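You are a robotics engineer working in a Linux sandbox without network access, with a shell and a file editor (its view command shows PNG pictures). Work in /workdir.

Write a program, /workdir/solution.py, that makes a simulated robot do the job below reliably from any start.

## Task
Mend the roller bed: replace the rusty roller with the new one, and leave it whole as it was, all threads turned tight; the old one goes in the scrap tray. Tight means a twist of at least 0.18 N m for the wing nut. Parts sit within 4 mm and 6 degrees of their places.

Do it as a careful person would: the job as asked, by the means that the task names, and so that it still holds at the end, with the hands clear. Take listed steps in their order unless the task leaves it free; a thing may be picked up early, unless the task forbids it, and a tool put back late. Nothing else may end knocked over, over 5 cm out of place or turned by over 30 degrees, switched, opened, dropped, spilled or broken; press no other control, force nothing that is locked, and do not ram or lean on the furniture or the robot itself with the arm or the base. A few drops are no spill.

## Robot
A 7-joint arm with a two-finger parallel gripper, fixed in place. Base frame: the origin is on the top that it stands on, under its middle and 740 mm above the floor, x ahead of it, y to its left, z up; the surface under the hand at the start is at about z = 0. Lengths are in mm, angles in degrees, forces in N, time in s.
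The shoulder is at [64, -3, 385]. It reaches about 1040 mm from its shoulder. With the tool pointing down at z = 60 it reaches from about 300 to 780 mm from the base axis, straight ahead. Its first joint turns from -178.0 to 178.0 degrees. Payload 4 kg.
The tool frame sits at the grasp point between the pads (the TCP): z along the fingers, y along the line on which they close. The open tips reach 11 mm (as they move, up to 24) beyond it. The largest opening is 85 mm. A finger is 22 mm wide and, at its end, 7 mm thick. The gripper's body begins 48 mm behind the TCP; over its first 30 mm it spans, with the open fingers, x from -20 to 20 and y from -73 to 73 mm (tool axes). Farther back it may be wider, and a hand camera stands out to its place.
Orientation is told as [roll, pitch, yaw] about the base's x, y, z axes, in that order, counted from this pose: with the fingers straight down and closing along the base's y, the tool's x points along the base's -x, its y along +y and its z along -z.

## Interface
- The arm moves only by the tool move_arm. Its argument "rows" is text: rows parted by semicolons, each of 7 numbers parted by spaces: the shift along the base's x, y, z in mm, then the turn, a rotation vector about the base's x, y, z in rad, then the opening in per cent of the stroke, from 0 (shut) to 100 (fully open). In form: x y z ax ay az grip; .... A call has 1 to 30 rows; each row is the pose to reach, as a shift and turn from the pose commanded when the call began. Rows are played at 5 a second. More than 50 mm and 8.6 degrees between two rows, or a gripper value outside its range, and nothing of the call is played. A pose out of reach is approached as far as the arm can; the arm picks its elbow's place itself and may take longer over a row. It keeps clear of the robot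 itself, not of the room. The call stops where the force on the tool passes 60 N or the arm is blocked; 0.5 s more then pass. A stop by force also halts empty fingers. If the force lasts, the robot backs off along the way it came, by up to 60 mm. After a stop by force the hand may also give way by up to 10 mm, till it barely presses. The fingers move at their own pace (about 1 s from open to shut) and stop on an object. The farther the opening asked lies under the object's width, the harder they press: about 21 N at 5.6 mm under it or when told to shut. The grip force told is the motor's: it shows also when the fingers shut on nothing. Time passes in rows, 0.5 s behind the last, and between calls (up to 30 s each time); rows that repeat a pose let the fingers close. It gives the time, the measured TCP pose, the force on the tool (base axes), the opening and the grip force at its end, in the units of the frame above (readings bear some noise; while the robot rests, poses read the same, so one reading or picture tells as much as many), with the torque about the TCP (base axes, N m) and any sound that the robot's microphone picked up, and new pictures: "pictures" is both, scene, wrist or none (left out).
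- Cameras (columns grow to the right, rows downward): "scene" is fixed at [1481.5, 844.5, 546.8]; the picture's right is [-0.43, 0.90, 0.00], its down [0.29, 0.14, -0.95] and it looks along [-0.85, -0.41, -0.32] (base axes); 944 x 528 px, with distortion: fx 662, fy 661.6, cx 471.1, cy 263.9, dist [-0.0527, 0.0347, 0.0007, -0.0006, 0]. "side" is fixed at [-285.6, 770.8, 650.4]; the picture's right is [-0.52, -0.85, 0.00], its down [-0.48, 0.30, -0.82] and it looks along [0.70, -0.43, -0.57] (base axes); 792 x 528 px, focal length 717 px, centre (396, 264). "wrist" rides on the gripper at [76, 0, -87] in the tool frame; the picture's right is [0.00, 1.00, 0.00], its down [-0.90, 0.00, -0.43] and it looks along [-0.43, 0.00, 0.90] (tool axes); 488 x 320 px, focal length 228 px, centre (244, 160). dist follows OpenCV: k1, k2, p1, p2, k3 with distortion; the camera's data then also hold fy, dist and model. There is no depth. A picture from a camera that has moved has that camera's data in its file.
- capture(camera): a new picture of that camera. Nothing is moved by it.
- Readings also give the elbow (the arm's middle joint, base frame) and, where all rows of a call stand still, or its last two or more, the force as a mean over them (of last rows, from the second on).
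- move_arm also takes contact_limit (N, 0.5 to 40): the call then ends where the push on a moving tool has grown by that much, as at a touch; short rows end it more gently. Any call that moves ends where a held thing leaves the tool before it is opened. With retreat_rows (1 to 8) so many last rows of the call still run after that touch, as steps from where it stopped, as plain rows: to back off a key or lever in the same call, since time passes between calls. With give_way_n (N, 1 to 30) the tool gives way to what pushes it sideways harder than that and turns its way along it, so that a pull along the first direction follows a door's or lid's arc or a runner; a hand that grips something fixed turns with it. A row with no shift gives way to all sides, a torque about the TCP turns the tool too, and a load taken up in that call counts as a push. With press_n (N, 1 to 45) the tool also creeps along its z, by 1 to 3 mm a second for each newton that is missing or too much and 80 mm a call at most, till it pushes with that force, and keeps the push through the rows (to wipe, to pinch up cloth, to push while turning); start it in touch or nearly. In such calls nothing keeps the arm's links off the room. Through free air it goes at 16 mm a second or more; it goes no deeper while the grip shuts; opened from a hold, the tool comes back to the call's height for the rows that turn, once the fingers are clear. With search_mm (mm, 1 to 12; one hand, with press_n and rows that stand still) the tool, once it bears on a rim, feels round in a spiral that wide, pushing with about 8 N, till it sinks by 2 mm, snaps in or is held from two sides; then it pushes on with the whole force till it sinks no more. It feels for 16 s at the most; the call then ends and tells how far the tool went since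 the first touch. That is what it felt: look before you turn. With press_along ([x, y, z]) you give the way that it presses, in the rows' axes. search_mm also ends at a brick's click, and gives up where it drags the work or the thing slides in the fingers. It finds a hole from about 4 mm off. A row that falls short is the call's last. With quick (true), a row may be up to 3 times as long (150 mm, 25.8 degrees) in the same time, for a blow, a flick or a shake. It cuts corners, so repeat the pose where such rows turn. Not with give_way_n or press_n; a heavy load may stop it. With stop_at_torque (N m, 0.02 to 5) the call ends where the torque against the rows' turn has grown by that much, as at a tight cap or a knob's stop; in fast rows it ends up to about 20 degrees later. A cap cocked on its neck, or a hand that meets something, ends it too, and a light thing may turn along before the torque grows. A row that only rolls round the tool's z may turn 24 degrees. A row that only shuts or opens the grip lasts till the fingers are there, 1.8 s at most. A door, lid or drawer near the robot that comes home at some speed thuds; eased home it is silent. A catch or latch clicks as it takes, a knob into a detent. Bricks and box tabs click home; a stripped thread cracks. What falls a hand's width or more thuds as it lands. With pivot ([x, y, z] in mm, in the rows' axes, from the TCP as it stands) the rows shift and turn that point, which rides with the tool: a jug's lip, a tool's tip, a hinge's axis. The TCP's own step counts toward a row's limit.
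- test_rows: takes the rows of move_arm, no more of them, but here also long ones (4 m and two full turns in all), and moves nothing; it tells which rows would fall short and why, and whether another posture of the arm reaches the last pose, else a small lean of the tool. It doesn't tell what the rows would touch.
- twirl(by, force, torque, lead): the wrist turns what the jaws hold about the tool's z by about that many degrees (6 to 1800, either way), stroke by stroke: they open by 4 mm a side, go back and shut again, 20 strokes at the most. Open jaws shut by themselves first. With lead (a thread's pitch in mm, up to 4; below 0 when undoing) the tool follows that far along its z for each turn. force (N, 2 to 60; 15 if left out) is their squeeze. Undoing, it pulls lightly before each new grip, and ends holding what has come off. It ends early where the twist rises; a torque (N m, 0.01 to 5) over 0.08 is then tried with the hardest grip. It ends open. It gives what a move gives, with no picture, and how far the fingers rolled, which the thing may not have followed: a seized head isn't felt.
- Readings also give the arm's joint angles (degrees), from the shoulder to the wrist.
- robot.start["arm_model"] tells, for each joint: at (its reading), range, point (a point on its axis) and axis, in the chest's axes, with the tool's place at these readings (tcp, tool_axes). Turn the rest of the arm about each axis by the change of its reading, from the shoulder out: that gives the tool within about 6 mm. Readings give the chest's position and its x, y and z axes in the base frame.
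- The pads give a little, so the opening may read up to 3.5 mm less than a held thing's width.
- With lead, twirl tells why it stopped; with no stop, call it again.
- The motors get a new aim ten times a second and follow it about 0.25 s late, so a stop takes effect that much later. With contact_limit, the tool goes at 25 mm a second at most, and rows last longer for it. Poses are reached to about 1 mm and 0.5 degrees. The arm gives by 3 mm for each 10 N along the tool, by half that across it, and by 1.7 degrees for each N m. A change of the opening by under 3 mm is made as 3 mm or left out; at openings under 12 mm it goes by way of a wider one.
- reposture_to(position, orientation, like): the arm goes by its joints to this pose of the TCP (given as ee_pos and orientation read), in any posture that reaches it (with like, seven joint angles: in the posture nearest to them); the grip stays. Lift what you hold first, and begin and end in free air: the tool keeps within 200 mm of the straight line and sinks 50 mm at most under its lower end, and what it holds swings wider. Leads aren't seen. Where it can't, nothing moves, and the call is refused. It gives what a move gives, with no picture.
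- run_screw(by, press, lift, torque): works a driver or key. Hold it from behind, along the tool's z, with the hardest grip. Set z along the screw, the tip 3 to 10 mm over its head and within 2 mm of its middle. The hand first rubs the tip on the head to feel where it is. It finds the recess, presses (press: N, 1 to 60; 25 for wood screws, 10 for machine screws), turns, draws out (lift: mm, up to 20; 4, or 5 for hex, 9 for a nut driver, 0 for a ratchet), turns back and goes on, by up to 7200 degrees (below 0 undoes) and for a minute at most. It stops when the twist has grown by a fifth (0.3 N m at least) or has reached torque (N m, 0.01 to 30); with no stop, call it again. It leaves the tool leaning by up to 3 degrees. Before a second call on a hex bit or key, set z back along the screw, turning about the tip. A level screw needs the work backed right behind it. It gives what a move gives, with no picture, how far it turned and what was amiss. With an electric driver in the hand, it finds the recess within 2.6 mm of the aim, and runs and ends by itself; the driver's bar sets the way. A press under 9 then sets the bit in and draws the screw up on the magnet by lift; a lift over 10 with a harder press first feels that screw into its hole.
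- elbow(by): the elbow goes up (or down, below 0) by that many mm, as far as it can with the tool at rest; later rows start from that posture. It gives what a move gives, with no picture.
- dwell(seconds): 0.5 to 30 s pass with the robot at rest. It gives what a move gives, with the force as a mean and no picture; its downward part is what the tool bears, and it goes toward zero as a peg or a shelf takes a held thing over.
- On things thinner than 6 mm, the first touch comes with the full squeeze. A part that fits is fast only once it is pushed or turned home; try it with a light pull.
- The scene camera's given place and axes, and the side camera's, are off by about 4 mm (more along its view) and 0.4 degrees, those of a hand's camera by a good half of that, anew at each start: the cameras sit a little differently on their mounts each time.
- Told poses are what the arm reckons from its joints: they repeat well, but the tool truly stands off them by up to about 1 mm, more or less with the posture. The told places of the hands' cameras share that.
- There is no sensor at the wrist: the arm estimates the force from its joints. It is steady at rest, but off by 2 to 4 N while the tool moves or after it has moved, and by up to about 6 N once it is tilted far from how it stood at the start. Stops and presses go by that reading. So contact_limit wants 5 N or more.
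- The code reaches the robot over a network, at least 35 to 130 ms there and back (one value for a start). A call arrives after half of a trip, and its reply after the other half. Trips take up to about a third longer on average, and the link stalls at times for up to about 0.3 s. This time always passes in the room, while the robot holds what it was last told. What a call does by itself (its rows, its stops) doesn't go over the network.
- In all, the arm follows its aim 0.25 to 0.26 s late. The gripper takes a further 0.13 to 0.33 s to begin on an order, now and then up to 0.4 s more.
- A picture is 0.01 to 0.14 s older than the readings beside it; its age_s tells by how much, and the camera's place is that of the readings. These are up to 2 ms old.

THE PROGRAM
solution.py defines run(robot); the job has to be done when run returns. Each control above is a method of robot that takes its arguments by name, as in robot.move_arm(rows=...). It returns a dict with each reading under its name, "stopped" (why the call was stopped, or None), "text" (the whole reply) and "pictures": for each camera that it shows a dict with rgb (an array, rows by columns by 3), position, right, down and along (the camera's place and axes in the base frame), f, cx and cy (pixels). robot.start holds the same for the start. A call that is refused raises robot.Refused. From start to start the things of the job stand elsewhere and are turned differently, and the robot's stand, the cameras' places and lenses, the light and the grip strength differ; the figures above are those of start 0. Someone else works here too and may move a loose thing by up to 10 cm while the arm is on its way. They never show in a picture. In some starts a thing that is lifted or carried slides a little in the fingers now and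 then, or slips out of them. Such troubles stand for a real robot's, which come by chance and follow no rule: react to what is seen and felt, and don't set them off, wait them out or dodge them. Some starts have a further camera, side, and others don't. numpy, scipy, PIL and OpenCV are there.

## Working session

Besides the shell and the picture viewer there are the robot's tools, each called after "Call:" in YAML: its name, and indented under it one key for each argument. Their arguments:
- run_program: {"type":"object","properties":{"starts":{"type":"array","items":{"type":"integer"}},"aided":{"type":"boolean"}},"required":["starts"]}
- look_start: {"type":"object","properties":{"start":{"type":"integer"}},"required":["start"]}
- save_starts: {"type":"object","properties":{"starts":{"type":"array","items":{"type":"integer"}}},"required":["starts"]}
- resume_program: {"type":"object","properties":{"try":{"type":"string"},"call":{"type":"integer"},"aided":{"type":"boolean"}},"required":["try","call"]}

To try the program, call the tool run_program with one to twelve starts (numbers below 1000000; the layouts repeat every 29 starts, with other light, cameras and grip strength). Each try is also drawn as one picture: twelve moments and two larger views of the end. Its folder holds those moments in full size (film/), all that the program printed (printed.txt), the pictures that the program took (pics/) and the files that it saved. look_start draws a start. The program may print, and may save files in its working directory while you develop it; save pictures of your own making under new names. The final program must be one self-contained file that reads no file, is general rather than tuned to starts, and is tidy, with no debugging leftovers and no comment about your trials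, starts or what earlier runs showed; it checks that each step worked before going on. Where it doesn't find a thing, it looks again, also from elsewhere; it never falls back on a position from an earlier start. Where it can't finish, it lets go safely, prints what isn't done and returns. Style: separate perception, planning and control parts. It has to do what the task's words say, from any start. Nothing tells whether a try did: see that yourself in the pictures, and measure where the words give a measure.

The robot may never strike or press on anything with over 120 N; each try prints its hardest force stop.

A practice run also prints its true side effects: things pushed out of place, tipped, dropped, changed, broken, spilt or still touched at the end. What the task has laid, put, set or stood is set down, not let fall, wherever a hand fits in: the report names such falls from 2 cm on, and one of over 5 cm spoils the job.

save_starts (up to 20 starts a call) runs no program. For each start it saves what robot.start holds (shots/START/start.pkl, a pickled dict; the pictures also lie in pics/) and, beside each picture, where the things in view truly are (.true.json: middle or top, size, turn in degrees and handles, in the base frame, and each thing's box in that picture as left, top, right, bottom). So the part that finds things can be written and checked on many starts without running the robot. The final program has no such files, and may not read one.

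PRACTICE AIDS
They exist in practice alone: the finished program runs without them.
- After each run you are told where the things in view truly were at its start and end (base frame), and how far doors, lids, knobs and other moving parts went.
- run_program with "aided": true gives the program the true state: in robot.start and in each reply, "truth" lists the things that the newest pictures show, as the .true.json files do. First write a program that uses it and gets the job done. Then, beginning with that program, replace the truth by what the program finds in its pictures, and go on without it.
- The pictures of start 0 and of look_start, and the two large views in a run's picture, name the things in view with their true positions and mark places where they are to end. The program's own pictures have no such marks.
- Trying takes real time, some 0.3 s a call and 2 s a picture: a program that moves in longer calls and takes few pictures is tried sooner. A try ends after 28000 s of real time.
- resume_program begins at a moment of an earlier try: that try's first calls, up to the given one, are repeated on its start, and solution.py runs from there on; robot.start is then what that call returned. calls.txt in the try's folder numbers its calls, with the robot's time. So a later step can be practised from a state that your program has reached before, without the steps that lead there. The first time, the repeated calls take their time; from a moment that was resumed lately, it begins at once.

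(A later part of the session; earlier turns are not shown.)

```bash
cd /workdir && cat src/30_control.py src/40_hand.py
```

```text
# ======================================================================================
# Control
# ======================================================================================

def tool_pose(reading):
    R = Rotation.from_euler("xyz", reading["orientation"], degrees=True).as_matrix()
    return Pose(reading["ee_pos"], R @ TOOL_DOWN)


class Arm:
    """Moves the tool to poses in the base frame. `pose` is where it is, `aim` where it was told to be."""

    STROKE, MOST_ROWS = 85.0, 30
    STILL = (np.zeros(3), np.zeros(3))

    def __init__(self, robot):
        self.robot, self.mount = robot, np.zeros(6)
        self.note(robot.start)
        self.aim, self.samples = self.pose, 1
        self.opening = min(self.width, self.STROKE)

    def note(self, reading):
        self.reading, self.pose, self.joints = reading, tool_pose(reading), reading["joint angles"]
        self.width, self.lift, self.twist = reading["gripper_width"], reading["force"][2], reading["wrist_torque"][2]

    def call(self, control, **arguments):
        try:
            self.note(control(**arguments))
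        except self.robot.Refused as refusal:
            raise Blocked(f"the robot refused a move ({refusal})") from refusal

    def play(self, steps, **options):
        """One call; steps are (shift, rotation vector) from the aim. True if the last one was reached."""
        grip = float(np.clip(100 * self.opening / self.STROKE, 0, 100))
        rows = ";".join(" ".join(f"{v:.4f}" for v in (*shift, *spin, grip)) for shift, spin in steps)
        self.call(self.robot.move_arm, rows=rows, **options)
        shift, spin = steps[-1]
        goal = Pose(self.aim.p + shift, Rotation.from_rotvec(spin).as_matrix() @ self.aim.R)
        stopped = self.reading["stopped"]
        if not stopped and goal.near(self.pose, 10, 5):
            self.aim = goal
            return True
        if "row's line" in (stopped or "") and np.any(shift):
            self.aim = self.aim.toward(goal, np.dot(self.pose.p - self.aim.p, shift) / np.dot(shift, shift))
        else:
            self.aim, self.samples = self.pose, 1
        return False

    def settle(self):
        """After a move through free air: let the measured pose correct what is known of the aim."""
        self.samples = min(self.samples + 1, 6)
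        self.aim = self.aim.toward(self.pose, 1 / self.samples)

    def follow(self, poses, **options):
        """Pass through closely spaced poses. True if the last one was reached."""
        poses = list(poses)
        while poses:
            steps = []
            while poses and len(steps) < self.MOST_ROWS and (not steps or self.aim.angle(poses[0]) < 170):
                pose = poses.pop(0)
                steps.append((pose.p - self.aim.p, Rotation.from_matrix(pose.R @ self.aim.R.T).as_rotvec()))
            if not self.play(steps, **options):
                return False
        return True

    def move(self, target):
        return self.follow(line(self.aim, target))

    def feel(self, target, force):
        """Move straight and slowly, stopping at a push of this force. True if the target was reached."""
        return self.follow(line(self.aim, target), contact_limit=force)

    def roll(self, degrees, rise=0.0, step=20.0, **options):
        """Turn the upright tool about its axis, anticlockwise from above. True if it got all the way."""
        count = int(np.ceil(abs(degrees) / step))
        return self.play([(np.array([0, 0, rise * t]), np.array([0, 0, np.radians(degrees * t)]))
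                          for t in np.arange(1, count + 1) / count], **options)

    def seek_hole(self, force, spread):
        """Press down and feel round in a spiral till what is held sinks in."""
        self.play([self.STILL] * 2, press_n=force, search_mm=spread)
        self.aim, self.samples = self.pose, 0

    def raise_elbow(self, within):
        """Bring the elbow within some degrees of the upright plane through the shoulder and the wrist."""
        for _ in range(4):
            if abs(self.joints[2]) > within:
                self.call(self.robot.elbow, by=100)

    @property
    def wrist_flipped(self):
        return self.joints[5] < 0

    def unflip_wrist(self):
        """Take the usual posture for the pose that the tool is in. The hand swings out on the way."""
        like = [bearing(self.pose.p), 20, 0, 100, 0, 60, wrist_angle(self.pose)]
        self.call(self.robot.reposture_to, position=self.reading["ee_pos"], orientation=self.reading["orientation"], like=like)
        self.aim, self.samples = self.pose, 1

    def set_opening(self, opening):
        """Drive the fingers to an opening and wait till they rest; returns their width."""
        self.opening = opening
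        for _ in range(3):
            before = self.width
            self.play([self.STILL])
            if abs(self.width - opening) < 3.5 or abs(self.width - before) < 0.3 or (opening == 0 and self.gripping):
                break
        return self.width

    @property
    def gripping(self):
        return self.reading["grip_force"] > 12

    def look(self):
        """What the hand camera sees past the fingers."""
        self.play([self.STILL], pictures="wrist")
        return View(self.reading["pictures"]["wrist"], self.mount).behind(moved(finger_boxes(self.width), self.pose), wholly=True)

    def fixed_views(self):
        """New pictures of the cameras in the room."""
        return [View(self.robot.capture(camera=name)["pictures"][name]) for name in self.robot.start["pictures"] if name != "wrist"]


# ======================================================================================
# Skills: looking, taking and putting
# ======================================================================================

class Worker:
    """Handles things with the arm, checks each step and keeps the world up to date."""

    TOUCH, PUSH, PULL = 8.0, 12.0, 25.0
    NUDGES = [(0, 0, 0), (0, 0, 0), (0.9, 0, 0), (-0.9, 0, 0), (0, 0.9, 0), (0, -0.9, 0), (0, 0, 0.5), (0, 0, -0.5),
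              (1.8, 0, 0), (-1.8, 0, 0), (0, 1.8, 0), (0, -1.8, 0)]

    def __init__(self, arm, world):
        self.arm, self.world = arm, world
        self.held = self.hold = None

    # ---- moving ----

    @property
    def held_pose(self):
        return level(self.held.kind, self.arm.pose @ self.hold)

    def riding(self):
        return hand_boxes(self.arm.width) + (moved(self.held.kind.boxes, self.hold) if self.held else [])

    def release(self):
        """Note that the held thing is out of the hand, and lies on the bench under it."""
        thing, pose = self.held, self.held_pose
        thing.pose, self.held = Pose.flat(*pose.p[:2], pose.yaw, thing.kind.lying_z), None
        return thing

    def check_hold(self):
        if self.held and self.arm.width < self.held.kind.width - 5:
            raise Lost(self.release())

    def travel(self, target):
        for leg in plan_route(self.arm.aim, target, self.riding(), self.world.obstacles(self.held)):
            arrived = self.arm.follow(leg)
            self.check_hold()
            if not arrived:
                raise Blocked("the hand did not get through")
            self.arm.settle()
            if may_flip_wrist(self.arm.aim) and may_flip_wrist(target):
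                self.arm.raise_elbow(12)
            elif leans(self.arm.aim):
                self.arm.raise_elbow(35)

    def mend_posture(self):
        """Undo a flip of the wrist, high over all things."""
        arm = self.arm
        if arm.wrist_flipped:
            arm.move(arm.aim.turned("z", arm.joints[6] - np.clip(arm.joints[6], -145, 145)))
            self.travel(within_reach(straightened(arm.aim).at_height(HIGH_UP)))
        if arm.wrist_flipped:
            arm.raise_elbow(35)
            arm.unflip_wrist()

    def feel(self, target, force):
        arrived = self.arm.feel(target, force)
        self.check_hold()
        return arrived

    def back_off(self):
        """Draw the hand back from what it is at; if it is not carrying anything, it opens first."""
        arm = self.arm
        if not self.held and arm.opening == 0:
            arm.set_opening(min(arm.width + 12, Arm.STROKE))
        arm.feel(within_reach(arm.aim.raised(HOVER) if self.held else arm.aim.backed(HOVER)), self.PULL)

    # ---- looking ----

    def look_for(self, thing):
        """A view that heeds what all else that is known hides."""
        view = self.arm.look().behind(self.world.boxes(thing, self.held))
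        self.check_hold()
        return view.behind(moved(self.held.kind.boxes, self.held_pose), wholly=True) if self.held else view

    def look_from(self, point, distance, heading, thing):
        """A view of a point from about this distance, or None if the hand cannot get there."""
        tool = plan_look(point, distance, heading, self.riding(), self.world.obstacles(self.held))
        if tool is None:
            return None
        try:
            self.travel(tool)
        except Blocked:
            self.mend_posture()
            return None
        return self.look_for(thing)

    def locate(self, thing):
        """Find a thing that is not where it was: from above that place, from higher up, then from all around."""
        kind, last, others = thing.kind.upright or thing.kind, thing.pose, Solids(self.world.boxes(thing))
        first, close, spread = (190, 110, 20) if kind is NUT else (280, 190, 60)
        looks = [(last.p * (1, 1, 0), first, 170), (last.p * (1, 1, 0), 330, 300)]
        looks += [(self.world.bed(offset), first + 30, 220) for offset in grid((0, -260, 260), (-130, 190), [0])]
        if not self.held:
            self.arm.set_opening(Arm.STROKE)
        for point, distance, radius in looks:
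            view = self.look_from(point, distance, last.yaw + 90, thing)
            seen = view and search_fallen([view], kind, point, radius, others)
            if not seen or seen.quality < 0.55:
                continue
            views = [self.look_from(seen.pose.p, close, seen.pose.yaw + angle, thing) for angle in (90, 30)]
            seen = search_fallen([other for other in views if other] + [view], kind, seen.pose.p, spread, others)
            if seen and seen.quality > SURE:
                turned = seen.kind.symmetric and abs(wrap(seen.pose.yaw - last.yaw)) > 90
                thing.kind, thing.pose, thing.lost = seen.kind, level(seen.kind, seen.pose.turned("z", 180 * turned)), False
                if thing.seat and self.in_seat(thing, thing.pose):
                    thing.pose = thing.seat
                return
        raise Trouble(f"the {kind.name} is nowhere to be seen")

    @staticmethod
    def in_seat(thing, pose):
        pose = level(thing.kind, pose.turned("z", 180 * (abs(wrap(pose.yaw - thing.seat.yaw)) > 90)))
        return pose.near(thing.seat, 5 if thing.kind.round else 3.5, 4)

    def inspect(self):
        """See how the held thing lies in the fingers now. False if that is not clear."""
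        view = self.arm.look()
        self.check_hold()
        hold = None if self.held.kind.upright else find_in_hand(view, self.arm.pose, self.held.kind, self.hold)
        self.hold = hold or self.hold
        return hold is not None

    # ---- taking ----

    def still_there(self, thing, grip, distance):
        """Look at a thing that is about to be taken, and correct the grip if it lies nearly as expected."""
        if thing.seated:
            return True
        seen = recheck([self.look_for(thing)], thing.kind, grip.pose)
        if seen is None or not seen.near(grip.pose, distance, 30 if thing.kind.small else 6):
            return False
        grip.pose, thing.pose = seen, level(thing.kind, seen)
        return True

    def close_on(self, thing, grip):
        """Bring the hand to a grip, making sure that the thing is there, and shut the fingers; returns their width."""
        arm = self.arm
        arm.set_opening(grip.opening)
        self.travel(grip.tool.backed(HOVER))
        if not self.still_there(thing, grip, 7):
            raise Lost(thing)
        arm.move(grip.tool.backed(HOVER - 10))
        arm.feel(grip.tool, self.PUSH)
        if arm.pose.distance(grip.tool) > 3.5 or not self.still_there(thing, grip, 4):
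            raise Lost(thing)
        return arm.set_opening(0)

    def draw_free(self, thing):
        """Draw a thing that lies too close to others into the open, and find it there."""
        arm, (grip, end) = self.arm, plan_freeing(self.world, thing)
        if end is None:
            raise Trouble(f"the hand cannot get at the {thing.kind.name}")
        if self.close_on(thing, grip) > 2 and arm.feel(arm.aim.raised(3), self.PULL):
            arm.feel(end, self.PULL)
            arm.feel(arm.aim.raised(thing.kind.lying_z - thing.pose.p[2] - 3), self.TOUCH)
            thing.pose = level(thing.kind, arm.pose @ grip.hold)
        raise Lost(thing)

    def take(self, thing, onward):
        """Grip a thing and lift it clear. `onward(hold)` is the cost of what is to follow."""
        grip = plan_grip(self.world, thing, onward) or self.draw_free(thing)
        if abs(self.close_on(thing, grip) - thing.kind.width) > 3:
            raise Lost(thing)
        self.held, self.hold = thing, self.arm.pose.inverse() @ grip.pose
        self.inspect()
        self.lift()

    def lift(self):
        thing, start = self.held, self.arm.aim
        height, thing.pose = free_height(self.world, thing, thing.pose), copy.copy(thing.pose)
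        for x, y, _ in self.NUDGES:
            if self.feel(start.shifted((x, y, height)), self.PULL):
                if not self.inspect():
                    self.feel(within_reach(self.arm.aim.raised(15)), self.PULL)
                return
            self.arm.move(self.arm.aim.raised(-2))
        self.arm.feel(start, self.TOUCH)
        self.held = None
        raise Lost(thing)

    # ---- putting ----

    def let_go(self, spare=10.0):
        """Open the fingers a little and draw the hand back; returns the pose in which the thing was left."""
        pose, thing = self.held_pose, self.release()
        self.arm.set_opening(thing.kind.width + spare)
        self.arm.move(within_reach(self.arm.aim.backed(HOVER)))
        return pose

    def hover_over(self, goal, height):
        """Bring the held thing over a goal; returns the pose, alike to the goal, that it is to take, or None."""
        _, pose = plan_setting(self.world, self.held, self.hold, goal)
        if pose:
            self.travel((pose @ self.hold.inverse()).raised(height))
        return pose

    def touch_down(self, tool):
        """Lower the hand to about a pose, till it meets something."""
        for _ in range(3):
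            if self.feel(tool.raised(-4), self.TOUCH) or self.arm.pose.p[2] < tool.p[2] + 1.5:
                return

    def park(self):
        """Set the held thing down on a free place of the bench."""
        thing = self.held
        if thing.parking and Solids(thing.kind.boxes).gap(thing.parking, Solids(self.world.boxes(thing))) < 4:
            thing.parking = None
        for _ in range(4):
            thing.parking = thing.parking or plan_parking(self.world, thing, self.held_pose, [(0, self.hold)])
            if thing.parking is None:
                break
            pose = self.hover_over(thing.parking, HOVER)
            if pose:
                self.inspect()
                tool = pose @ self.hold.inverse()
                self.arm.move(tool.raised(HOVER - 5))
                self.touch_down(tool)
                self.inspect()
                if self.held_pose.p[2] < pose.p[2] + (12 if thing.kind.small else 5):
                    self.let_go()
                    return
                self.feel(tool.raised(HOVER), self.PULL)
                self.world.blocked += moved(thing.kind.boxes, thing.parking)
            thing.parking = None
        raise Trouble(f"the {thing.kind.name} could not be set down")

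    def stand_up(self, thing):
        """Take a part that lies on its side, lean the hand and let the part tip onto its foot."""
        arm, kind = self.arm, thing.kind
        self.take(thing, lambda hold: tipping_cost(kind, hold))
        if tipping_cost(kind, self.hold) == np.inf:
            thing.parking = None
            self.park()
            return
        plan = plan_tipping(self.world, thing, self.hold)
        if plan is None:
            raise Trouble(f"there is no room to stand the {kind.name} up")
        place, tool = plan
        self.travel(tool.raised(HOVER))
        if kind.small:
            self.feel(tool, self.TOUCH)
        else:
            self.touch_down(tool)
        self.release()
        thing.kind, thing.pose = kind.upright, place
        arm.set_opening(kind.width + 7)
        arm.feel(drawn_back(arm.aim).raised(2), self.PULL)
        arm.feel(arm.aim.raised(HOVER), self.PULL)
        self.locate(thing)

    def insert(self):
        """Lower the held part into its seat on the bed and let it go there."""
        thing = self.held
        height = above = free_height(self.world, thing, thing.seat)
        pose = self.hover_over(thing.seat, height + 3)
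        if pose is None:
            raise Setback(f"the {thing.kind.name} cannot be fitted as it is held")
        for x, y, yaw in self.NUDGES:
            self.inspect()
            tool = (pose @ Pose.flat(x, y, yaw)) @ self.hold.inverse()
            self.feel(tool.raised(above), self.PULL)
            self.feel(tool.raised(-4), self.PUSH)
            self.inspect()
            above = self.held_pose.p[2] - pose.p[2]
            if above < 2.5:
                thing.pose = self.let_go()
                return
            above += 4
            self.feel(self.arm.aim.raised(4), self.PULL)
        self.feel((pose @ self.hold.inverse()).raised(height - HOVER), self.PULL)
        raise Setback(f"the {thing.kind.name} does not go into its seat")

    def see_again(self, thing):
        """Where a thing that has just been let go is seen to lie."""
        pose, quality = fit_edges([self.arm.look()], thing.kind.outline, thing.pose, (4, 4, 4, 0, 2, 2))
        if quality < 0.55:
            raise Lost(thing)
        return pose
```

```bash
cd /workdir && cat src/45_nuts.py src/50_job.py
```

```text
# ======================================================================================
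# Skills: the wing nuts
# ======================================================================================

def on_stud(nut):
    return nut.pose.distance(nut.seat) < THREAD_TOP - BRIDGE_TOP + 1


class NutTurner:
    """Turns a wing nut on its stud in half turns of the wrist, gripping the hub along the wings."""

    SWING, OPENING = 90.0, 50.0
    THREAD_ANGLE = 360 * (THREAD_TOP - BRIDGE_TOP) / PITCH
    AIMED_TWIST, LEAST_TWIST = 0.6, 0.35

    def __init__(self, worker, nut):
        self.worker, self.arm, self.nut = worker, worker.arm, nut

    def tool_at(self, angle, foot):
        """The tool at a wrist angle, on the nut with its foot at this height."""
        stud = self.nut.seat.p
        return hand_down((stud[0], stud[1], max(foot, stud[2]) + NUT.grip[2]), bearing(stud) + angle)

    def grip(self):
        if not 13 < self.arm.set_opening(0) < NUT_SIZE[0] + 3:
            raise Lost(self.nut)

    def reach(self):
        """Come down on the nut on its stud and grip it."""
        arm, worker, foot = self.arm, self.worker, self.nut.pose.p[2]
        arm.set_opening(self.OPENING)
        worker.travel(self.tool_at(0, foot).raised(HOVER))
        wings = find_wings(arm.look(), self.nut.pose)
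        tool = self.tool_at(wrap(wings - bearing(self.nut.seat.p) + 10, 180) - 10, foot)
        worker.travel(tool.raised(HOVER))
        arm.feel(tool, worker.PUSH)
        if arm.pose.distance(tool) > 3.5:
            raise Blocked("the fingers do not get down to the wing nut")
        self.grip()

    def felt_on_stud(self):
        """Whether a nut that was lost over its stud has fallen onto it."""
        nut, last = self.nut, self.nut.pose
        if np.linalg.norm((last.p - nut.seat.p)[:2]) > 25:
            return False
        try:
            nut.pose, nut.lost = nut.seat.at_height(THREAD_TOP), False
            self.reach()
        except Setback:
            nut.pose, nut.lost = last, True
        self.worker.back_off()
        return not nut.lost

    def regrip(self, angle, foot):
        """Let go, turn the wrist back to an angle and take the nut again."""
        self.worker.held = None
        self.arm.set_opening(self.OPENING)
        if self.arm.aim.tilt < 179:
            self.arm.move(self.tool_at(wrist_angle(self.arm.aim), foot))
        if self.arm.roll(angle - wrist_angle(self.arm.aim)):
            self.arm.settle()
        self.arm.move(self.tool_at(angle, foot))
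        self.grip()

    def rises(self):
        """Whether the nut follows a light pull; if it does not, the hand goes back down."""
        arm, aim, before = self.arm, self.arm.aim, self.arm.pose.p[2]
        for pull in (3, 5.5, 8):
            arm.move(aim.raised(pull))
            if arm.pose.p[2] - before > 1.5:
                return True
            if arm.lift < -4:
                break
        arm.move(aim)
        return False

    def undo(self):
        """Turn the nut off its thread and lift it off the stud."""
        arm, foot = self.arm, self.nut.pose.p[2]
        self.reach()
        for stroke in range(int(2 * self.THREAD_ANGLE / 180)):
            angle = self.SWING - wrist_angle(arm.aim)
            if not arm.roll(angle, PITCH * angle / 360, step=20 if stroke else 10, stop_at_torque=2.0):
                raise Trouble("the wing nut is seized")
            foot = min(foot + PITCH * angle / 360, THREAD_TOP)
            self.nut.pose = self.nut.seat.at_height(foot)
            if foot > THREAD_TOP - 2.3 and self.rises() and self.lift_off():
                return
            self.regrip(-self.SWING, foot)
        raise Trouble("the wing nut does not come off")

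    def lift_off(self):
        worker, aim = self.worker, self.arm.aim
        worker.held, worker.hold = self.nut, usual_hold(NUT)
        if worker.feel(aim.at_height(STUD_TOP + 12 + NUT.grip[2]), worker.PUSH):
            return True
        self.arm.move(aim.raised(-3))
        return False

    def bring(self):
        """Take the nut, from the bench or where it lies loose on its stud, and hold it over the thread."""
        worker = self.worker
        if on_stud(self.nut):
            self.reach()
            worker.held, worker.hold = self.nut, usual_hold(NUT)
            return
        worker.take(self.nut, lambda hold: 0.0)
        heading = (self.tool_at(self.SWING, THREAD_TOP) @ worker.hold).yaw
        if not worker.hover_over(Pose.flat(*self.nut.seat.p[:2], heading, THREAD_TOP), STUD_TOP + 12 - THREAD_TOP):
            raise Setback("the wing nut cannot be put on as it is held")

    def swing_to(self, angle, sink=0.0):
        """Turn the hand about the stud."""
        start, shares = self.arm.aim, np.linspace(0, 1, 25)[1:]
        by = angle - wrist_angle(start)
        if abs(by) > 20:
            self.arm.follow([start.swung(self.nut.seat.p, turn("z", by * t)).raised(-sink * t) for t in shares], stop_at_torque=0.6)
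        self.worker.check_hold()

    def put_on(self):
        """Feel the nut down onto its thread and turn it till the thread has caught."""
        arm, worker = self.arm, self.worker
        self.bring()
        for _ in range(3):
            self.swing_to(self.SWING)
            tool = arm.aim.raised(THREAD_TOP - worker.held_pose.p[2])
            worker.feel(tool.raised(-3), worker.TOUCH)
            if arm.pose.p[2] > tool.p[2] + 2:
                worker.feel(arm.aim.raised(-4), worker.TOUCH)
            if arm.pose.p[2] > tool.p[2] + 3.5:
                arm.seek_hole(worker.TOUCH, 6)
            self.swing_to(-self.SWING, sink=PITCH)
            if not self.rises():
                worker.held, self.nut.pose = None, self.nut.seat.at_height(THREAD_TOP)
                return
        raise Setback("the wing nut does not catch the thread")

    def tighten(self):
        """Turn a nut that has caught down the thread till it is tight."""
        arm, turned = self.arm, 90.0
        while turned < 2 * self.THREAD_ANGLE:
            self.regrip(self.SWING, THREAD_TOP - PITCH * turned / 360)
            step = 20 if turned < 0.8 * self.THREAD_ANGLE else 8
            arm.roll(-2 * self.SWING, -PITCH / 2, step, stop_at_torque=0.45)
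            while arm.twist < self.AIMED_TWIST and wrist_angle(arm.aim) > 3 - self.SWING:
                arm.roll(-6 if arm.twist < 0.25 else -3)
            turned += self.SWING - wrist_angle(arm.aim)
            if arm.twist >= self.AIMED_TWIST:
                held_against = arm.twist
                arm.set_opening(self.OPENING)
                if held_against - arm.twist > self.LEAST_TWIST:
                    arm.move(arm.aim.raised(HOVER))
                    if turned < 0.7 * self.THREAD_ANGLE:
                        raise Trouble("the wing nut jams before it is down")
                    self.nut.pose = self.nut.seat
                    return
        raise Trouble("the wing nut does not get tight")


# ======================================================================================
# The job
# ======================================================================================

class Job:
    """Takes stock and does the steps in their order."""

    def __init__(self, robot):
        self.arm, self.world = Arm(robot), World()
        self.worker = Worker(self.arm, self.world)
        self.nuts, self.guides = [], []
        self.bridge = self.rusty = self.new = self.tray = None

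    # ---- taking stock ----

    def overview(self, point, angle):
        """A view from high over a point, or None if the arm cannot get there."""
        arm = self.arm
        outward = unit((point - SHOULDER) * (1, 1, 0))
        radius = np.clip(np.linalg.norm((point - SHOULDER)[:2]), 330, 630)
        tool = hand_down(SHOULDER + radius * outward, bearing(point) + angle).at_height(HIGH_UP)
        if not (arm.move(within_reach(arm.aim.at_height(HIGH_UP))) and arm.follow(arc(arm.aim, tool, 45))):
            return None
        arm.settle()
        return arm.look()

    def first_sight_of_bed(self):
        arm = self.arm
        views = [View(picture) for picture in arm.robot.start["pictures"].values()]
        for _ in range(2):
            places = [pose.p for pose in spot_bed(views)[:3]]
            places += [SHOULDER + turn("z", swing) @ (arm.aim.p - SHOULDER) for swing in (0, -25, 25)]
            for place in places:
                view = self.overview(place, 0)
                bed = view and find_bed(view)
                if bed:
                    return bed
            views = arm.fixed_views()
        raise Trouble("the roller bed is nowhere to be seen")

    def find_around_bed(self, views, kind, needed):
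        """A thing that stands around the bed; if it is needed and not in the views, look from other places."""
        bed, known = self.world.bed, self.world.boxes()
        pose = search([view.behind(known) for view in views], kind, bed.p, 560 if kind is TRAY else 460)
        for x, y, angle in [(x, y, angle) for y, angle in ((120, 90), (-80, -90)) for x in (330, -330)] if needed else ():
            view = None if pose else self.overview(bed((x, y, 0)), angle)
            views += [view] if view else []
            pose = pose or (view and search([view.behind(known) for view in views[::-1]], kind, bed((x, y, 0)), 330))
        if needed and not pose:
            raise Trouble(f"the {kind.name} is nowhere to be seen")
        return pose and Thing(kind, pose)

    def survey(self):
        """Find the bed and all around it, and plan where the parts that come off will wait."""
        arm, world = self.arm, self.world
        arm.set_opening(Arm.STROKE)
        bed = self.first_sight_of_bed()
        views = [view for view in (self.overview(bed.p, angle) for angle in (-95, 0, 95)) if view]
        bed, arm.mount = calibrate(views, bed)
        self.take_stock(views, bed)
        for nut, angle in zip(self.nuts, (70, -70)):
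            self.worker.travel(hand_down(nut.pose.p + (0, 0, 60), bearing(nut.pose.p) + angle))
            views.append(arm.look())
        bed, arm.mount = calibrate(views, bed)
        self.take_stock(views, bed)
        self.look_over_tray(views)
        world.bench = Bench(views, bed)
        plan_waiting(world, self.guides + [self.bridge], self.nuts)

    def look_over_tray(self, views):
        """From the side the tray shows only its far rims, and those may be hidden; from above it shows both ends."""
        tray, known = self.tray, self.world.boxes(self.tray)
        above = self.worker.look_from(tray.pose.p, 290, tray.pose.yaw + 90, tray)
        if above:
            tray.pose = search([above] + [view.behind(known) for view in views], TRAY, tray.pose.p, 150) or tray.pose

    def take_stock(self, views, bed):
        def part(kind, x, y, yaw, z):
            seat = bed @ Pose.flat(x, y, yaw, z)
            return Thing(kind, seat, seat)

        world, slot = self.world, find_rusty_slot(views, bed)
        self.nuts = [part(NUT, 0, y, 0, BRIDGE_TOP) for y in (-RAIL_Y, RAIL_Y)]
        self.guides = [part(GUIDE, 0, y, 0, RAIL_TOP) for y in (-RAIL_Y, RAIL_Y)]
        self.bridge, self.rusty = part(BRIDGE, 0, 0, 90, GUIDE_TOP), part(RUSTY_ROLLER, slot, 0, 90, SLOT_Z)
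        world.bed, world.things = bed, self.nuts + self.guides + [self.bridge, self.rusty]
        world.fixed = STAND_BOXES + moved(FRAME_BOXES, bed)
        world.fixed += [box for x in SLOTS_X if x != slot for box in part(NEW_ROLLER, x, 0, 90, SLOT_Z).boxes]
        found = {}
        for kind in (LEAFLET, TRAY, NEW_ROLLER, REST):
            found[kind] = self.find_around_bed(views, kind, needed=kind in (TRAY, NEW_ROLLER))
            world.things += [found[kind]] if found[kind] else []
        self.tray, self.new = found[TRAY], found[NEW_ROLLER]
        self.new.seat = self.rusty.seat
        if not found[REST] and self.new.pose.p[2] > ROLLER_RADIUS + 4:
            world.things.append(Thing(REST, self.new.pose.at_height(0)))

    # ---- the steps ----

    def persist(self, thing, step):
        """Do a step till it has worked. After a setback, first find the thing again and stand it up."""
        worker, setback = self.worker, None
        for _ in range(14):
            try:
                if worker.held:
                    worker.park()
                worker.mend_posture()
                if thing.lost and not (thing.kind is NUT and NutTurner(worker, thing).felt_on_stud()):
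                    worker.locate(thing)
                if thing.kind.upright:
                    worker.stand_up(thing)
                else:
                    step(thing)
                    return
            except Setback as latest:
                setback = latest
                worker.back_off()
        raise Trouble(setback or f"the {thing.kind.name} does not stand up")

    def setting_cost(self, thing, goal):
        return lambda hold: plan_setting(self.world, thing, hold, goal)[0] if goal else 0.0

    def remove(self, thing):
        if thing.parking and thing.pose.near(thing.parking, 20, 45 if thing.kind is NUT else 5):
            return
        if thing.kind is NUT and on_stud(thing):
            NutTurner(self.worker, thing).undo()
        else:
            self.worker.take(thing, self.setting_cost(thing, thing.parking))
        self.worker.park()

    def in_tray(self, pose):
        ends = self.tray.pose.local(pose(grid((-ROLLER_BODY / 2, ROLLER_BODY / 2), [0], [0])))
        return bool(np.all(np.abs(ends) < np.multiply(TRAY_SIZE, (0.5, 0.5, 0.9))))

    def scrap(self, roller):
        if not self.in_tray(roller.pose):
            self.worker.take(roller, lambda hold: plan_scrapping(self.world, roller, hold, self.tray)[0])
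            self.lay_in_tray(roller)
            roller.pose = self.worker.see_again(roller)
            if not self.in_tray(roller.pose):
                raise Lost(roller)

    def lay_in_tray(self, roller):
        arm, worker, tray = self.arm, self.worker, self.tray
        for _ in range(4):
            _, pose = plan_scrapping(self.world, roller, worker.hold, tray)
            if pose is None:
                break
            worker.travel((pose @ worker.hold.inverse()).raised(HOVER))
            seen = recheck([worker.look_for(tray)], TRAY, tray.pose)
            if seen and seen.near(tray.pose, 4, 2):
                worker.inspect()
                tool = pose @ worker.hold.inverse()
                worker.feel(tool, worker.TOUCH)
                if arm.pose.p[2] > tool.p[2] + 2:
                    worker.feel(tool, worker.TOUCH)
                worker.inspect()
                if worker.held_pose.near(level(roller.kind, pose), 7, 5):
                    worker.let_go(spare=8)
                    roller.pose = level(roller.kind, pose).at_height(TRAY_FLOOR + ROLLER_RADIUS)
                    return
                worker.feel(tool.raised(HOVER), worker.PULL)
            if seen:
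                tray.pose = seen
            else:
                worker.locate(tray)
        raise Setback("the rusty roller could not be laid in the tray")

    def fit(self, thing):
        worker = self.worker
        if not thing.seated:
            worker.take(thing, self.setting_cost(thing, thing.seat))
            worker.insert()
            if not worker.in_seat(thing, worker.see_again(thing)):
                raise Lost(thing)
        thing.pose, thing.parking = thing.seat, None

    def fasten(self, nut):
        turner = NutTurner(self.worker, nut)
        turner.put_on()
        turner.tighten()
        nut.parking = None

    def steps(self):
        """What is to be done, in order: (in words, thing, step)."""
        return ([("take off a wing nut", nut, self.remove) for nut in self.nuts]
                + [("take off the bridge", self.bridge, self.remove)]
                + [("take off a side guide", guide, self.remove) for guide in self.guides]
                + [("lay the rusty roller in the scrap tray", self.rusty, self.scrap),
                   ("fit the new roller", self.new, self.fit)]
                + [("put back a side guide", guide, self.fit) for guide in self.guides]
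                + [("put back the bridge", self.bridge, self.fit)]
                + [("turn a wing nut on and tight", nut, self.fasten) for nut in self.nuts])

    def withdraw(self):
        """Set down what is held, open the fingers and take the hand up and clear."""
        arm, worker = self.arm, self.worker
        try:
            if worker.held:
                worker.park()
        except Trouble:
            arm.feel(arm.aim.at_height(NUT.grip[2]), worker.TOUCH)
        worker.held = None
        worker.back_off()
        arm.move(within_reach(arm.aim.at_height(max(arm.aim.p[2], 260))))

    def run(self):
        to_do = [("find the things and mend the bed",)]
        try:
            self.survey()
            to_do = self.steps()
            while to_do:
                self.persist(*to_do[0][1:])
                to_do.pop(0)
        except Trouble as trouble:
            print(f"Stopped: {trouble}. Not done: " + "; ".join(step[0] for step in to_do) + ".")
        else:
            print("The roller bed is mended.")
        self.withdraw()


def run(robot):
    Job(robot).run()
```

```bash
cd /workdir && cat src/11_fit.py src/12_find.py; cat dev.py dev_drop.py drop.sh
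```

```text
# ======================================================================================
# Perception: finding a shape and fitting its edges
# ======================================================================================

def climb(score, start, steps, rounds):
    """Improve a level pose (x, y, yaw) by ever finer searches around it."""
    best, steps = np.array(start, float), np.array(steps, float)
    around = grid(*[np.arange(-2, 3)] * 3)
    for _ in range(rounds):
        poses = best + around * steps
        values = score(poses) - 1e-6 * np.abs(around).sum(1)
        best, steps = poses[np.argmax(values)], steps / 2
    return best, float(values.max())


def spot(views, kind, centres, rest, count):
    """The poses near the given centres at which a thing's outline best fits the pictures.

    `rest` is the thing's pose over a level frame on the bench.
    """
    groups = [edges.moved(rest) for edges in kind.outline(np.array([0.0, 0.0, 1e5]))]
    points, outs = (np.concatenate(parts) for parts in zip(*[(edges.points, edges.outs) for edges in groups]))

    def score(poses, step, most):
        some = np.unique(np.linspace(0, len(points) - 1, most).astype(int))
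        inner, outer = (placed(poses, points[some] + way * step * outs[some]) for way in (-1, 1))
        total = 0.0
        for view in views:
            image, pixels = view.tone(groups[0].tone), view.project(inner)
            fall = read(image, pixels) - view.sample(image, outer)
            total += ((ramp(fall, 0.02, 0.15) - 0.35) * (read(view.cover, pixels) < inner[..., 2])).mean(1)
        return total

    grain = kind.grain
    steps = np.array([grain, grain, np.degrees(grain / kind.reach)])
    poses = with_yaws(centres, np.arange(0, 180 if kind.symmetric else 360, 1.5 * steps[2]))
    scores = np.concatenate([score(poses[i:i + 4000], grain, 32) for i in range(0, len(poses), 4000)])
    found = []
    while len(found) < count and scores.max() > 0:
        start = poses[np.argmax(scores)]
        scores[np.linalg.norm(poses[:, :2] - start[:2], axis=1) < 3 * grain] = 0
        start, _ = climb(lambda p: score(p, 0.6 * grain, 120), start, steps / 2, 2)
        found.append(climb(lambda p: score(p, 0.3 * grain, 120), start, steps / 4, 2)[0])
    return [Pose.flat(*pose) @ rest for pose in found]


def match_edges(view, pose, edges, span):
    """For the edge points in sight: the points, where the picture's edge lies, its normal and its strength."""
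    seen = edges.moved(pose)
    pixels = view.project(seen.points)
    run = view.project(seen.points + 0.5 * seen.runs) - pixels
    run /= np.linalg.norm(run, axis=1, keepdims=True) + 1e-9
    normal = run[:, ::-1] * (1, -1)
    normal *= np.sign(np.sum(normal * (view.project(seen.points + 0.5 * seen.outs) - pixels), 1))[:, None]
    keep = np.max([read(view.cover, pixels + k * normal) for k in (-2, 2)], 0) < seen.points[:, 2]
    pixels, run, normal = pixels[keep], run[keep], normal[keep]
    steps = np.arange(-span - 1, span + 1.1, 0.5)
    lines = pixels[:, None] + steps[:, None] * normal[:, None]
    profile = np.mean([read(view.tone(edges.tone), lines + k * run[:, None]) for k in (-0.7, 0, 0.7)], 0)
    fall, steps = profile[:, :-2] - profile[:, 2:], steps[1:-1]
    peak = 1 + np.argmax((fall * np.exp(-0.5 * (steps / span) ** 2))[:, 1:-1], 1)
    before, top, after = (fall[np.arange(len(peak)), peak + k] for k in (-1, 0, 1))
    offset = steps[peak] + np.clip(0.25 * (after - before) / np.maximum(2 * top - before - after, 1e-6), -0.5, 0.5)
    return edges.points[keep], pixels + offset[:, None] * normal, normal, ramp(top, 0.015, 0.08)


def fit_edges(views, outline, pose, slack, spans=(8, 4, 2), mount_slack=None, fewest=2):
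    """Refine a pose, and on request the camera mount that the views share, by the thing's edges.

    `outline(eye)` gives the thing's Edges; the slacks are the expected errors along and about each axis.
    Returns the pose and how well the pictures bear it out, from 0 to 1; -1 with under `fewest` Edges in sight.
    """
    scale = np.r_[slack, np.zeros(6) if mount_slack is None else mount_slack]
    free, state, mount = np.flatnonzero(scale), np.zeros(12), views[0].mount

    def apply(values):
        for view in views if mount_slack is not None else ():
            view.set_mount(mount + values[6:])
        return pose.nudged(values[:6])

    def misses(values):
        at = apply(values)
        return np.concatenate([np.sum((view.project(at(points)) - found) * normal, 1)
                               for view, (points, found, normal, _) in matches])

    for span in spans:
        at = apply(state)
        matches = [(view, match_edges(view, at, edges, span))
                   for view in views for edges in outline(at.local(view.camera.p)) if len(edges.points)]
        matches = [(view, match) for view, match in matches if len(match[0]) >= 5]
        if len(matches) < fewest:
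            return at, -1.0
        strength = np.concatenate([match[3] for _, match in matches])
        for tolerance in (span / 2, span / 4, span / 4):
            miss = misses(state)
            slopes = np.column_stack([(misses(state + 0.01 * np.eye(12)[i]) - miss) / 0.01 for i in free])
            weighted = slopes.T * strength / (1 + (miss / tolerance) ** 2) ** 2
            prior = scale[free] ** -2.0
            state[free] -= np.linalg.solve(weighted @ slopes + np.diag(prior), weighted @ miss + prior * state[free])
    borne_out = (np.abs(misses(state)) < 1.3) & (strength > 0.25)
    groups = np.split(borne_out, np.cumsum([len(match[0]) for _, match in matches])[:-1])
    return apply(state), float(np.mean([group.mean() for group in groups]))


# ======================================================================================
# Perception: the things of the job
# ======================================================================================

SURE, CLEAR = 0.68, 0.85     # qualities of a fit: enough to go by, and enough to look no further
MOUNT_SLACK = (2.5, 2.5, 2.5, 0.3, 0.3, 0.3)


def spot_bed(views):
    """Rough poses that the whole bed may have, the likeliest first, from its bridge and guides."""
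    bridge = grid([-9, 9], np.linspace(-80, 80, 9), [BRIDGE_TOP - 4])
    beside = grid([-45, 45], np.linspace(-60, 60, 4), [BRIDGE_TOP + 12])
    along = np.r_[np.linspace(-142, -40, 5), np.linspace(40, 142, 5)]
    guides = grid(along, [-RAIL_Y, RAIL_Y], [GUIDE_TOP - 3])
    outside = np.r_[grid(along, [-RAIL_Y - 30, RAIL_Y + 30], [GUIDE_TOP]),
                    grid([-170, 170], [-RAIL_Y, RAIL_Y], [GUIDE_TOP])]

    def score(view, poses):
        def share(name, points):
            return colour_share([view], name, placed(poses, points))
        return (share("yellow", bridge) + share("white", guides)
                - 0.3 * share("yellow", beside) - 0.5 * share("white", outside)) / 2

    found = []
    for view in views:
        for blob in blobs(view.colour("yellow") > 0.5, 60)[:4]:
            centre = view.on_plane(blob, BRIDGE_TOP - 5).mean(0)
            if 200 < np.hypot(*centre[:2]) < 1000:
                poses = with_yaws(disc(centre, 60, 12), np.arange(0, 180, 5))
                start = poses[np.argmax(score(view, poses))]
                found.append(climb(lambda p: score(view, p), start, (6, 6, 2.5), 4))
    found.sort(key=lambda f: -f[1])
    return [Pose.flat(*pose) for pose, quality in found if quality > 0.45]


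def find_bed(view):
    """The bed's pose in one view from above, or None."""
    for rough in spot_bed([view]):
        pose, quality = fit_edges([view], bed_outline, rough, (10, 10, 3, 0, 0, 5), spans=(8, 6, 4, 2))
        if quality > 0.5:
            return pose.at_height(0)
    return None


def calibrate(views, bed):
    """The bed's exact pose and the hand camera's mount, from views of the bed from several sides."""
    bed, quality = fit_edges(views, bed_outline, bed, (5, 5, 1, 0, 0, 2), mount_slack=MOUNT_SLACK)
    if quality < 0.55:
        raise Trouble("the bed does not look as it should")
    return bed, views[0].mount


def find_rusty_slot(views, bed):
    """Where along the bed the rusty roller lies."""
    tops = np.array([grid(x + np.array([-8, 0, 8]), np.linspace(-60, 60, 9), [SLOT_Z + 17]) for x in SLOTS_X])
    rust = colour_share(views, "rust", bed(tops))
    if rust.max() < 0.3:
        raise Trouble("no roller of the bed looks rusty")
    return SLOTS_X[int(np.argmax(rust))]


def find_wings(view, seat):
    """The way in which the wings of a nut on its stud point."""
    yaws = np.arange(0.0, 180.0, 3.0)
    poses = with_yaws(seat.p[None], yaws)
    wings, beside = (placed(poses, grid([-17, -15, -13, 13, 15, 17], across, [seat.p[2] + NUT_SIZE[2] - 1]))
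                     for across in ([-0.7, 0.7], [-5, 5]))
    image = -view.tone("yellow")
    contrast = np.abs(view.sample(image, wings).reshape(len(yaws), 6, 2).mean(2)
                      - view.sample(image, beside).reshape(len(yaws), 6, 2).mean(2)).mean(1)
    return float(yaws[np.argmax(contrast)])


@dataclass
class Sighting:
    """How a thing may lie, and how well the pictures bear that out."""
    quality: float
    kind: Kind
    pose: Pose


def lying_slack(kind):
    """How far off a thing that lies somewhere may be from a first guess."""
    return (8, 8, 6, 0, 2, 5) if kind.round else (8, 8, 0.5, 0, 0, 8)


def sightings(views, kind, centre, radius, rest=Pose(), slack=None, count=4):
    """How a thing may lie within a radius of a point, the likeliest first."""
    guesses = spot(views[:3], kind, disc(centre, radius, 1.25 * kind.grain), rest.raised(kind.lying_z), count)
    fits = [fit_edges(views, kind.outline, guess, slack or lying_slack(kind), (10, 6, 4, 2) if slack else (6, 4, 2))
            for guess in guesses]
    return sorted((Sighting(quality, kind, pose) for pose, quality in fits), key=lambda seen: -seen.quality)


def search(views, kind, centre, radius):
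    """The pose of a thing that stands on the bench within a radius of a point, or None."""
    return next((seen.pose for seen in sightings(views, kind, centre, radius) if seen.quality > SURE), None)


def has_its_colour(views, seen):
    """Whether a sighting has the colour of its kind. Steel has none of its own."""
    groups = seen.kind.outline(np.array([0.0, 0.0, 1e5]))
    if groups[0].tone not in ("white", "yellow", "rust"):
        return True
    points = seen.pose(np.concatenate([edges.points - 3 * edges.outs for edges in groups]))
    shares = np.concatenate([view.sample(view.colour(groups[0].tone), points)[view.sees(points)] for view in views])
    return shares.sum() >= 0.2 * len(shares)


def can_lie_so(seen, others):
    """Whether a sighting keeps out of the other things and, if it is a nut above the bench, has one of them under it."""
    afloat = seen.kind.small and seen.pose.p[2] > 10 and not others.hold(seen.pose(grid([-8, 0, 8], [-8, 0, 8], [-6, -12]))).any()
    return not afloat and others.hold(seen.pose(seen.kind.core)).mean() < 0.15


def search_fallen(views, kind, centre, radius, others):
    """The likeliest Sighting, or None, of a part that may lie anyhow: upright or on its side, on the bench or on `others`."""
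    if kind is NUT:
        rests, slack = [Pose((0, 0, z)) for z in (8, 54, 82, 112)], (8, 8, 5, 0, 0, 8)
    else:
        rests = [Pose((0, 0, z), turn("y", pitch)) for z, pitch in
                 ((0, 0), (30, 0), (60, 0), (25, -11), (25, 11), (45, -22), (45, 22), (65, -11), (65, 11))]
        slack = (10, 10, 15, 0 if kind.round else 6, 10, 8)
    best, most = None, 0.0
    for raised, guesses in enumerate([[()], [(rest, slack, 2) for rest in rests]]):
        for way, guess in itertools.product([kind] + TOPPLED.get(kind, []), guesses):
            for seen in sightings(views, way, centre, radius, *guess):
                merit = seen.quality - 0.06 * raised - 0.06 * (way is not kind and kind is not NUT)
                if merit > most and has_its_colour(views, seen) and can_lie_so(seen, others):
                    best, most = seen, merit
        if best and best.quality > CLEAR:
            break
    if best and not kind.round and best.pose.p[2] < 4 and best.pose.tilt < 8:
        level_pose = Pose.flat(*best.pose.p[:2], best.pose.yaw)
        best.pose = fit_edges(views, best.kind.outline, level_pose, lying_slack(kind))[0]
    return best


def recheck(views, kind, pose):
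    """The exact pose of a thing that should lie about here, or None if it is seen not to."""
    seen, quality = fit_edges(views, kind.outline, pose, lying_slack(kind), fewest=1)
    if quality > 0.6:
        return seen
    return pose if quality < 0 or (kind.small and quality > 0.25) else None


def find_in_hand(view, tool, kind, hold):
    """The pose of a held thing in the tool's frame, where it may have slid from `hold`; None if unclear.

    A nut is too small to show its height or tilt, so only its place and turn are fitted.
    """
    if kind is NUT:
        slack, starts = (3, 0.5, 0, 0, 0, 10), [hold.turned("z", wrap(hold.yaw, 180) + yaw) for yaw in (0, -22, 22)]
    else:
        slack = (5, 0.5, 3, 0, 4, 0.7)
        starts = [Pose((along, 0, down), turn("y", tilt)) @ hold
                  for tilt, along, down in itertools.product((0, -8, 8, -16, 16), (0, -5, 5, -10, 10), (0, 6))]
    best, most = None, SURE
    for start in starts:
        pose, quality = fit_edges([view], kind.outline, tool @ start, slack)
        if quality > most:
            best, most = tool.inverse() @ pose, quality
        if most > CLEAR:
            break
    return best


class Bench:
    """A map of the bench top around the bed: how far it reaches and where it was seen bare."""

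    CELL, REACH = 4.0, 560.0

    def __init__(self, views, bed):
        self.corner = bed.p[:2] - self.REACH
        offsets = np.arange(0, 2 * self.REACH, self.CELL)
        points = grid(self.corner[0] + offsets, self.corner[1] + offsets, [0]).reshape(len(offsets), -1, 3)
        points = points.transpose(1, 0, 2)
        bare = np.zeros(points.shape[:2], bool)
        guides = bed(grid([-110, -80, -50, 50, 80, 110], [-RAIL_Y, RAIL_Y], [GUIDE_TOP]))
        for view in views:
            if view.sees(guides).sum() >= 3:
                white = np.median(view.sample(view.rgb, guides[view.sees(guides)]), 0)
                red, green, blue = np.moveaxis(view.sample(cv2.blur(view.rgb, (3, 3)), points) / white + 0.01, -1, 0)
                warmth = np.log(red / blue)
                bare |= view.sees(points) & (warmth > 0.14) & (warmth < 0.65) & (red > green) & (red > 0.08) & (red < 0.7)
        self.bare = ndimage.binary_closing(ndimage.binary_opening(bare, iterations=2), iterations=2)
        patches = blobs(self.bare, 300)
        if not patches:
            raise Trouble("no free bench is in sight")
        self.top = np.zeros(bare.shape, np.uint8)
        cv2.fillConvexPoly(self.top, cv2.convexHull(np.concatenate(patches).astype(np.int32)), 1)

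    def cells(self, points):
        return (points[..., :2] - self.corner) / self.CELL

    def distance_map(self, inside):
        """For each cell, how far it lies within a region."""
        return (ndimage.distance_transform_edt(np.pad(inside, 1))[1:-1, 1:-1] * self.CELL - self.CELL / 2).astype(np.float32)

    def room_map(self, boxes):
        """For each cell, how far it lies from the boxes, seen from above."""
        free = np.ones(self.top.shape, np.uint8)
        for box in boxes:
            cv2.fillConvexPoly(free, cv2.convexHull(np.round(self.cells(box.points())).astype(np.int32)), 0)
        return self.distance_map(free)


# ---- development logging ----
import time as _time, pickle as _pickle, traceback as _tb
np.set_printoptions(precision=1, suppress=True, linewidth=220)
_L = open('log.txt', 'w'); _C = open('all.txt', 'w'); _S = dict(depth=0, n=0, job=None, looks=[], ev=[])
def _log(*a): print('  ' * _S['depth'] + ' '.join(str(x) for x in a), file=_L, flush=True)
def _p(p):
    if p is None or p is False: return str(p)
    return '%s%s' % (p.p, Rotation.from_matrix(p.R).as_euler('xyz', degrees=True))
def _h(h): return 'None' if h is None else '%s%s' % (h.p, Rotation.from_matrix(TOOL_DOWN.T @ turn('z', 180) @ h.R).as_rotvec(degrees=True))
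_note = Arm.note
def _note2(self, r):
    _note(self, r); _S['n'] += 1
    print('#%d t%.1f' % (_S['n'] - 1, r['t']), _p(self.pose), 'aim', _p(getattr(self, 'aim', None)), 'F', r['force'], 'T', r['wrist_torque'], 'w', self.width, np.array(r['joint angles']).round(), (r['stopped'] or '')[:60], file=_C, flush=True)
    if _S['n'] > 1 and (r['stopped'] or r.get('sounds') or r.get('sound')):
        _log('#%d t%.0f' % (_S['n'] - 1, r['t']), self.pose.p, 'F', r['force'], 'Tz', self.twist, 'w', self.width, (r['stopped'] or '')[:110], r.get('sounds') or r.get('sound') or '')
Arm.note = _note2
_play = Arm.play
def _play2(self, *a, **k):
    r = _play(self, *a, **k)
    if not r and not self.reading['stopped']: _log('SHORT #%d' % (_S['n'] - 1), _p(self.pose), self.reading['text'][:420].replace('\n', ' | '))
    return r
Arm.play = _play2
_look = Arm.look
def _look2(self):
    v = _look(self); w = _S['job'].worker
    _S['looks'].append(dict(n=_S['n'] - 1, pic={k: x for k, x in self.reading['pictures']['wrist'].items() if k != 'rgb'}, mount=self.mount, tool=(self.pose.p, self.pose.R), width=self.width,
        truth=self.reading.get('truth'), held=w.held and w.held.kind.name, hold=w.held and (w.hold.p, w.hold.R)))
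    return v
Arm.look = _look2
def _true(kind, pose):
    T = _S['job'].arm.reading.get('truth') or []
    name = {'bridge': 'gauge bridge'}.get(kind.name, kind.name)
    if kind.upright: kind, pose = kind.upright, pose @ kind.standing
    T = [t for t in T if t['name'] == name]
    if not T or pose is None: return ''
    c = pose((0, 0, 0 if kind.round else kind.boxes[0].high[2] / 2))
    t = min(T, key=lambda t: np.linalg.norm(c - t['centre']))
    return 'ERR %s yaw %.1f tilt %s' % (c - t['centre'], wrap(pose.yaw - t['yaw'] - (0 if kind in (NUT, GUIDE) else 90), 180), t['tilt'])
def _wrap(cls, name, show=None):
    f = getattr(cls, name)
    def g(self, *a, **k):
        th = [x for x in a if isinstance(x, Thing)]
        _log('>', name, th[0].kind.name if th else '', '#%d' % (_S['n'] - 1)); _S['depth'] += 1
        if name in ('locate', 'stand_up', 'draw_free'): _S['ev'].append('%s %s #%d' % (name, th[0].kind.name, _S['n'] - 1))
        if name == 'back_off': _S['ev'].append('back #%d' % (_S['n'] - 1))
        _S['q'] = 0
        try:
            r = f(self, *a, **k)
            if show: _log('=', show(self, r, *a))
            return r
        except Exception as e:
            _log('!', repr(e)); raise
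        finally: _S['depth'] -= 1
    setattr(cls, name, g)
def _after(cls, name, show):
    f = getattr(cls, name)
    def g(self, *a, **k):
        _S['q'] = 0; r = f(self, *a, **k); _log(name, '#%d' % (_S['n'] - 1), show(self, r, *a)); return r
    setattr(cls, name, g)
_fit = fit_edges
def fit_edges(*a, **k):
    r = _fit(*a, **k); _S['q'] = max(r[1], _S.get('q', 0)); return r
_after(Worker, 'inspect', lambda s, r: '%s q%.2f %s %s' % (r, _S['q'], _h(s.hold), _true(s.held.kind, s.arm.pose @ s.hold)))
_after(Worker, 'still_there', lambda s, r, t, g, d: '%s q%.2f %s %s' % (r, _S['q'], _p(g.pose), _true(t.kind, g.pose)))
_wrap(Worker, 'see_again', lambda s, r, t: 'q%.2f %s %s' % (_S['q'], t.seat and _p(t.seat.inverse() @ r), _true(t.kind, r)))
_after(NutTurner, 'rises', lambda s, r: '%s %s' % (r, s.arm.pose.p))
_after(NutTurner, 'grip', lambda s, r: '%s w%s' % (s.arm.pose.p - s.nut.seat.p, s.arm.width))
for _n in ('take', 'park', 'let_go', 'lift', 'stand_up', 'back_off', 'draw_free'): _wrap(Worker, _n)
_unflip = Arm.unflip_wrist
def _unflip2(self):
    _S['ev'].append('UNFLIP #%d' % (_S['n'] - 1)); _unflip(self)
Arm.unflip_wrist = _unflip2
_wrap(Worker, 'insert', lambda s, r, *a: r)
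_wrap(Worker, 'locate', lambda s, r, t: '%s %s %s' % ('TOPPLED' if t.kind.upright else '', _p(t.pose), _true(t.kind, t.pose)))
for _n in ('undo', 'put_on', 'tighten', 'felt_on_stud', 'reach', 'bring'): _wrap(NutTurner, _n, lambda s, r: r)
for _n in ('remove', 'scrap', 'fit', 'fasten', 'lay_in_tray'): _wrap(Job, _n)
_wrap(Job, 'survey', lambda s, r: '%s mount %s\n' % (_p(s.world.bed), s.arm.mount) + '\n'.join('    %s %s -> %s' % (t.kind.name, _p(t.pose), _p(t.parking)) for t in s.world.things))
_ch = Worker.check_hold
def _ch2(self):
    try: _ch(self)
    except Lost as e:
        _S['ev'].append('DROP %s #%d z%.0f' % (str(e)[4:16], _S['n'] - 1, self.arm.pose.p[2])); raise
Worker.check_hold = _ch2
def run(robot):
    _S['job'] = Job(robot)
    try: _S['job'].run()
    except Exception: print(_tb.format_exc()[-700:])
    print('; '.join(_S['ev']), 'calls', _S['n'], 't', _S['job'].arm.reading['t'])
    _pickle.dump(_S['looks'], open('looks.pkl', 'wb'))

# ---- induced drops (development) ----
_R = np.random.default_rng(); _D = dict(left=None, who=None, count={})
_follow = Arm.follow
def _follow2(self, poses, **k):
    w = _S['job'].worker; poses = list(poses)
    if w.held is None or 'stop_at_torque' in k:
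        if w.held is None: _D['who'] = None
        return _follow(self, poses, **k)
    if _D['who'] is not w.held:
        _D['who'] = w.held; n = _D['count'].get(w.held, 0)
        _D['left'] = _R.uniform(20, 300) if self.aim.p[2] < 55 and _R.random() < CHANCE and n < MOST and w.held.kind.name in WHICH else 1e9
    at = self.aim
    for i, p in enumerate(poses):
        d = at.distance(p)
        if d > _D['left']:
            _follow(self, poses[:i] + [at.toward(p, _D['left'] / d)], **k)
            _D['count'][w.held] = _D['count'].get(w.held, 0) + 1; _D['left'] = 1e9
            self.opening = self.width + 14
            rest = poses[i:i + 3]; rest = rest if rest[-1].p[2] >= self.aim.p[2] - 1 else [self.aim]
            _follow(self, rest); self.play([self.STILL] * 2); self.set_opening(0)
            return False
        _D['left'] -= d; at = p
    return _follow(self, poses, **k)
Arm.follow = _follow2
#!/bin/bash
# usage: drop.sh chance most which
./build.sh dev >/dev/null; echo "CHANCE, MOST, WHICH = $1, $2, '$3'" >> solution.py; cat dev_drop.py >> solution.py
```

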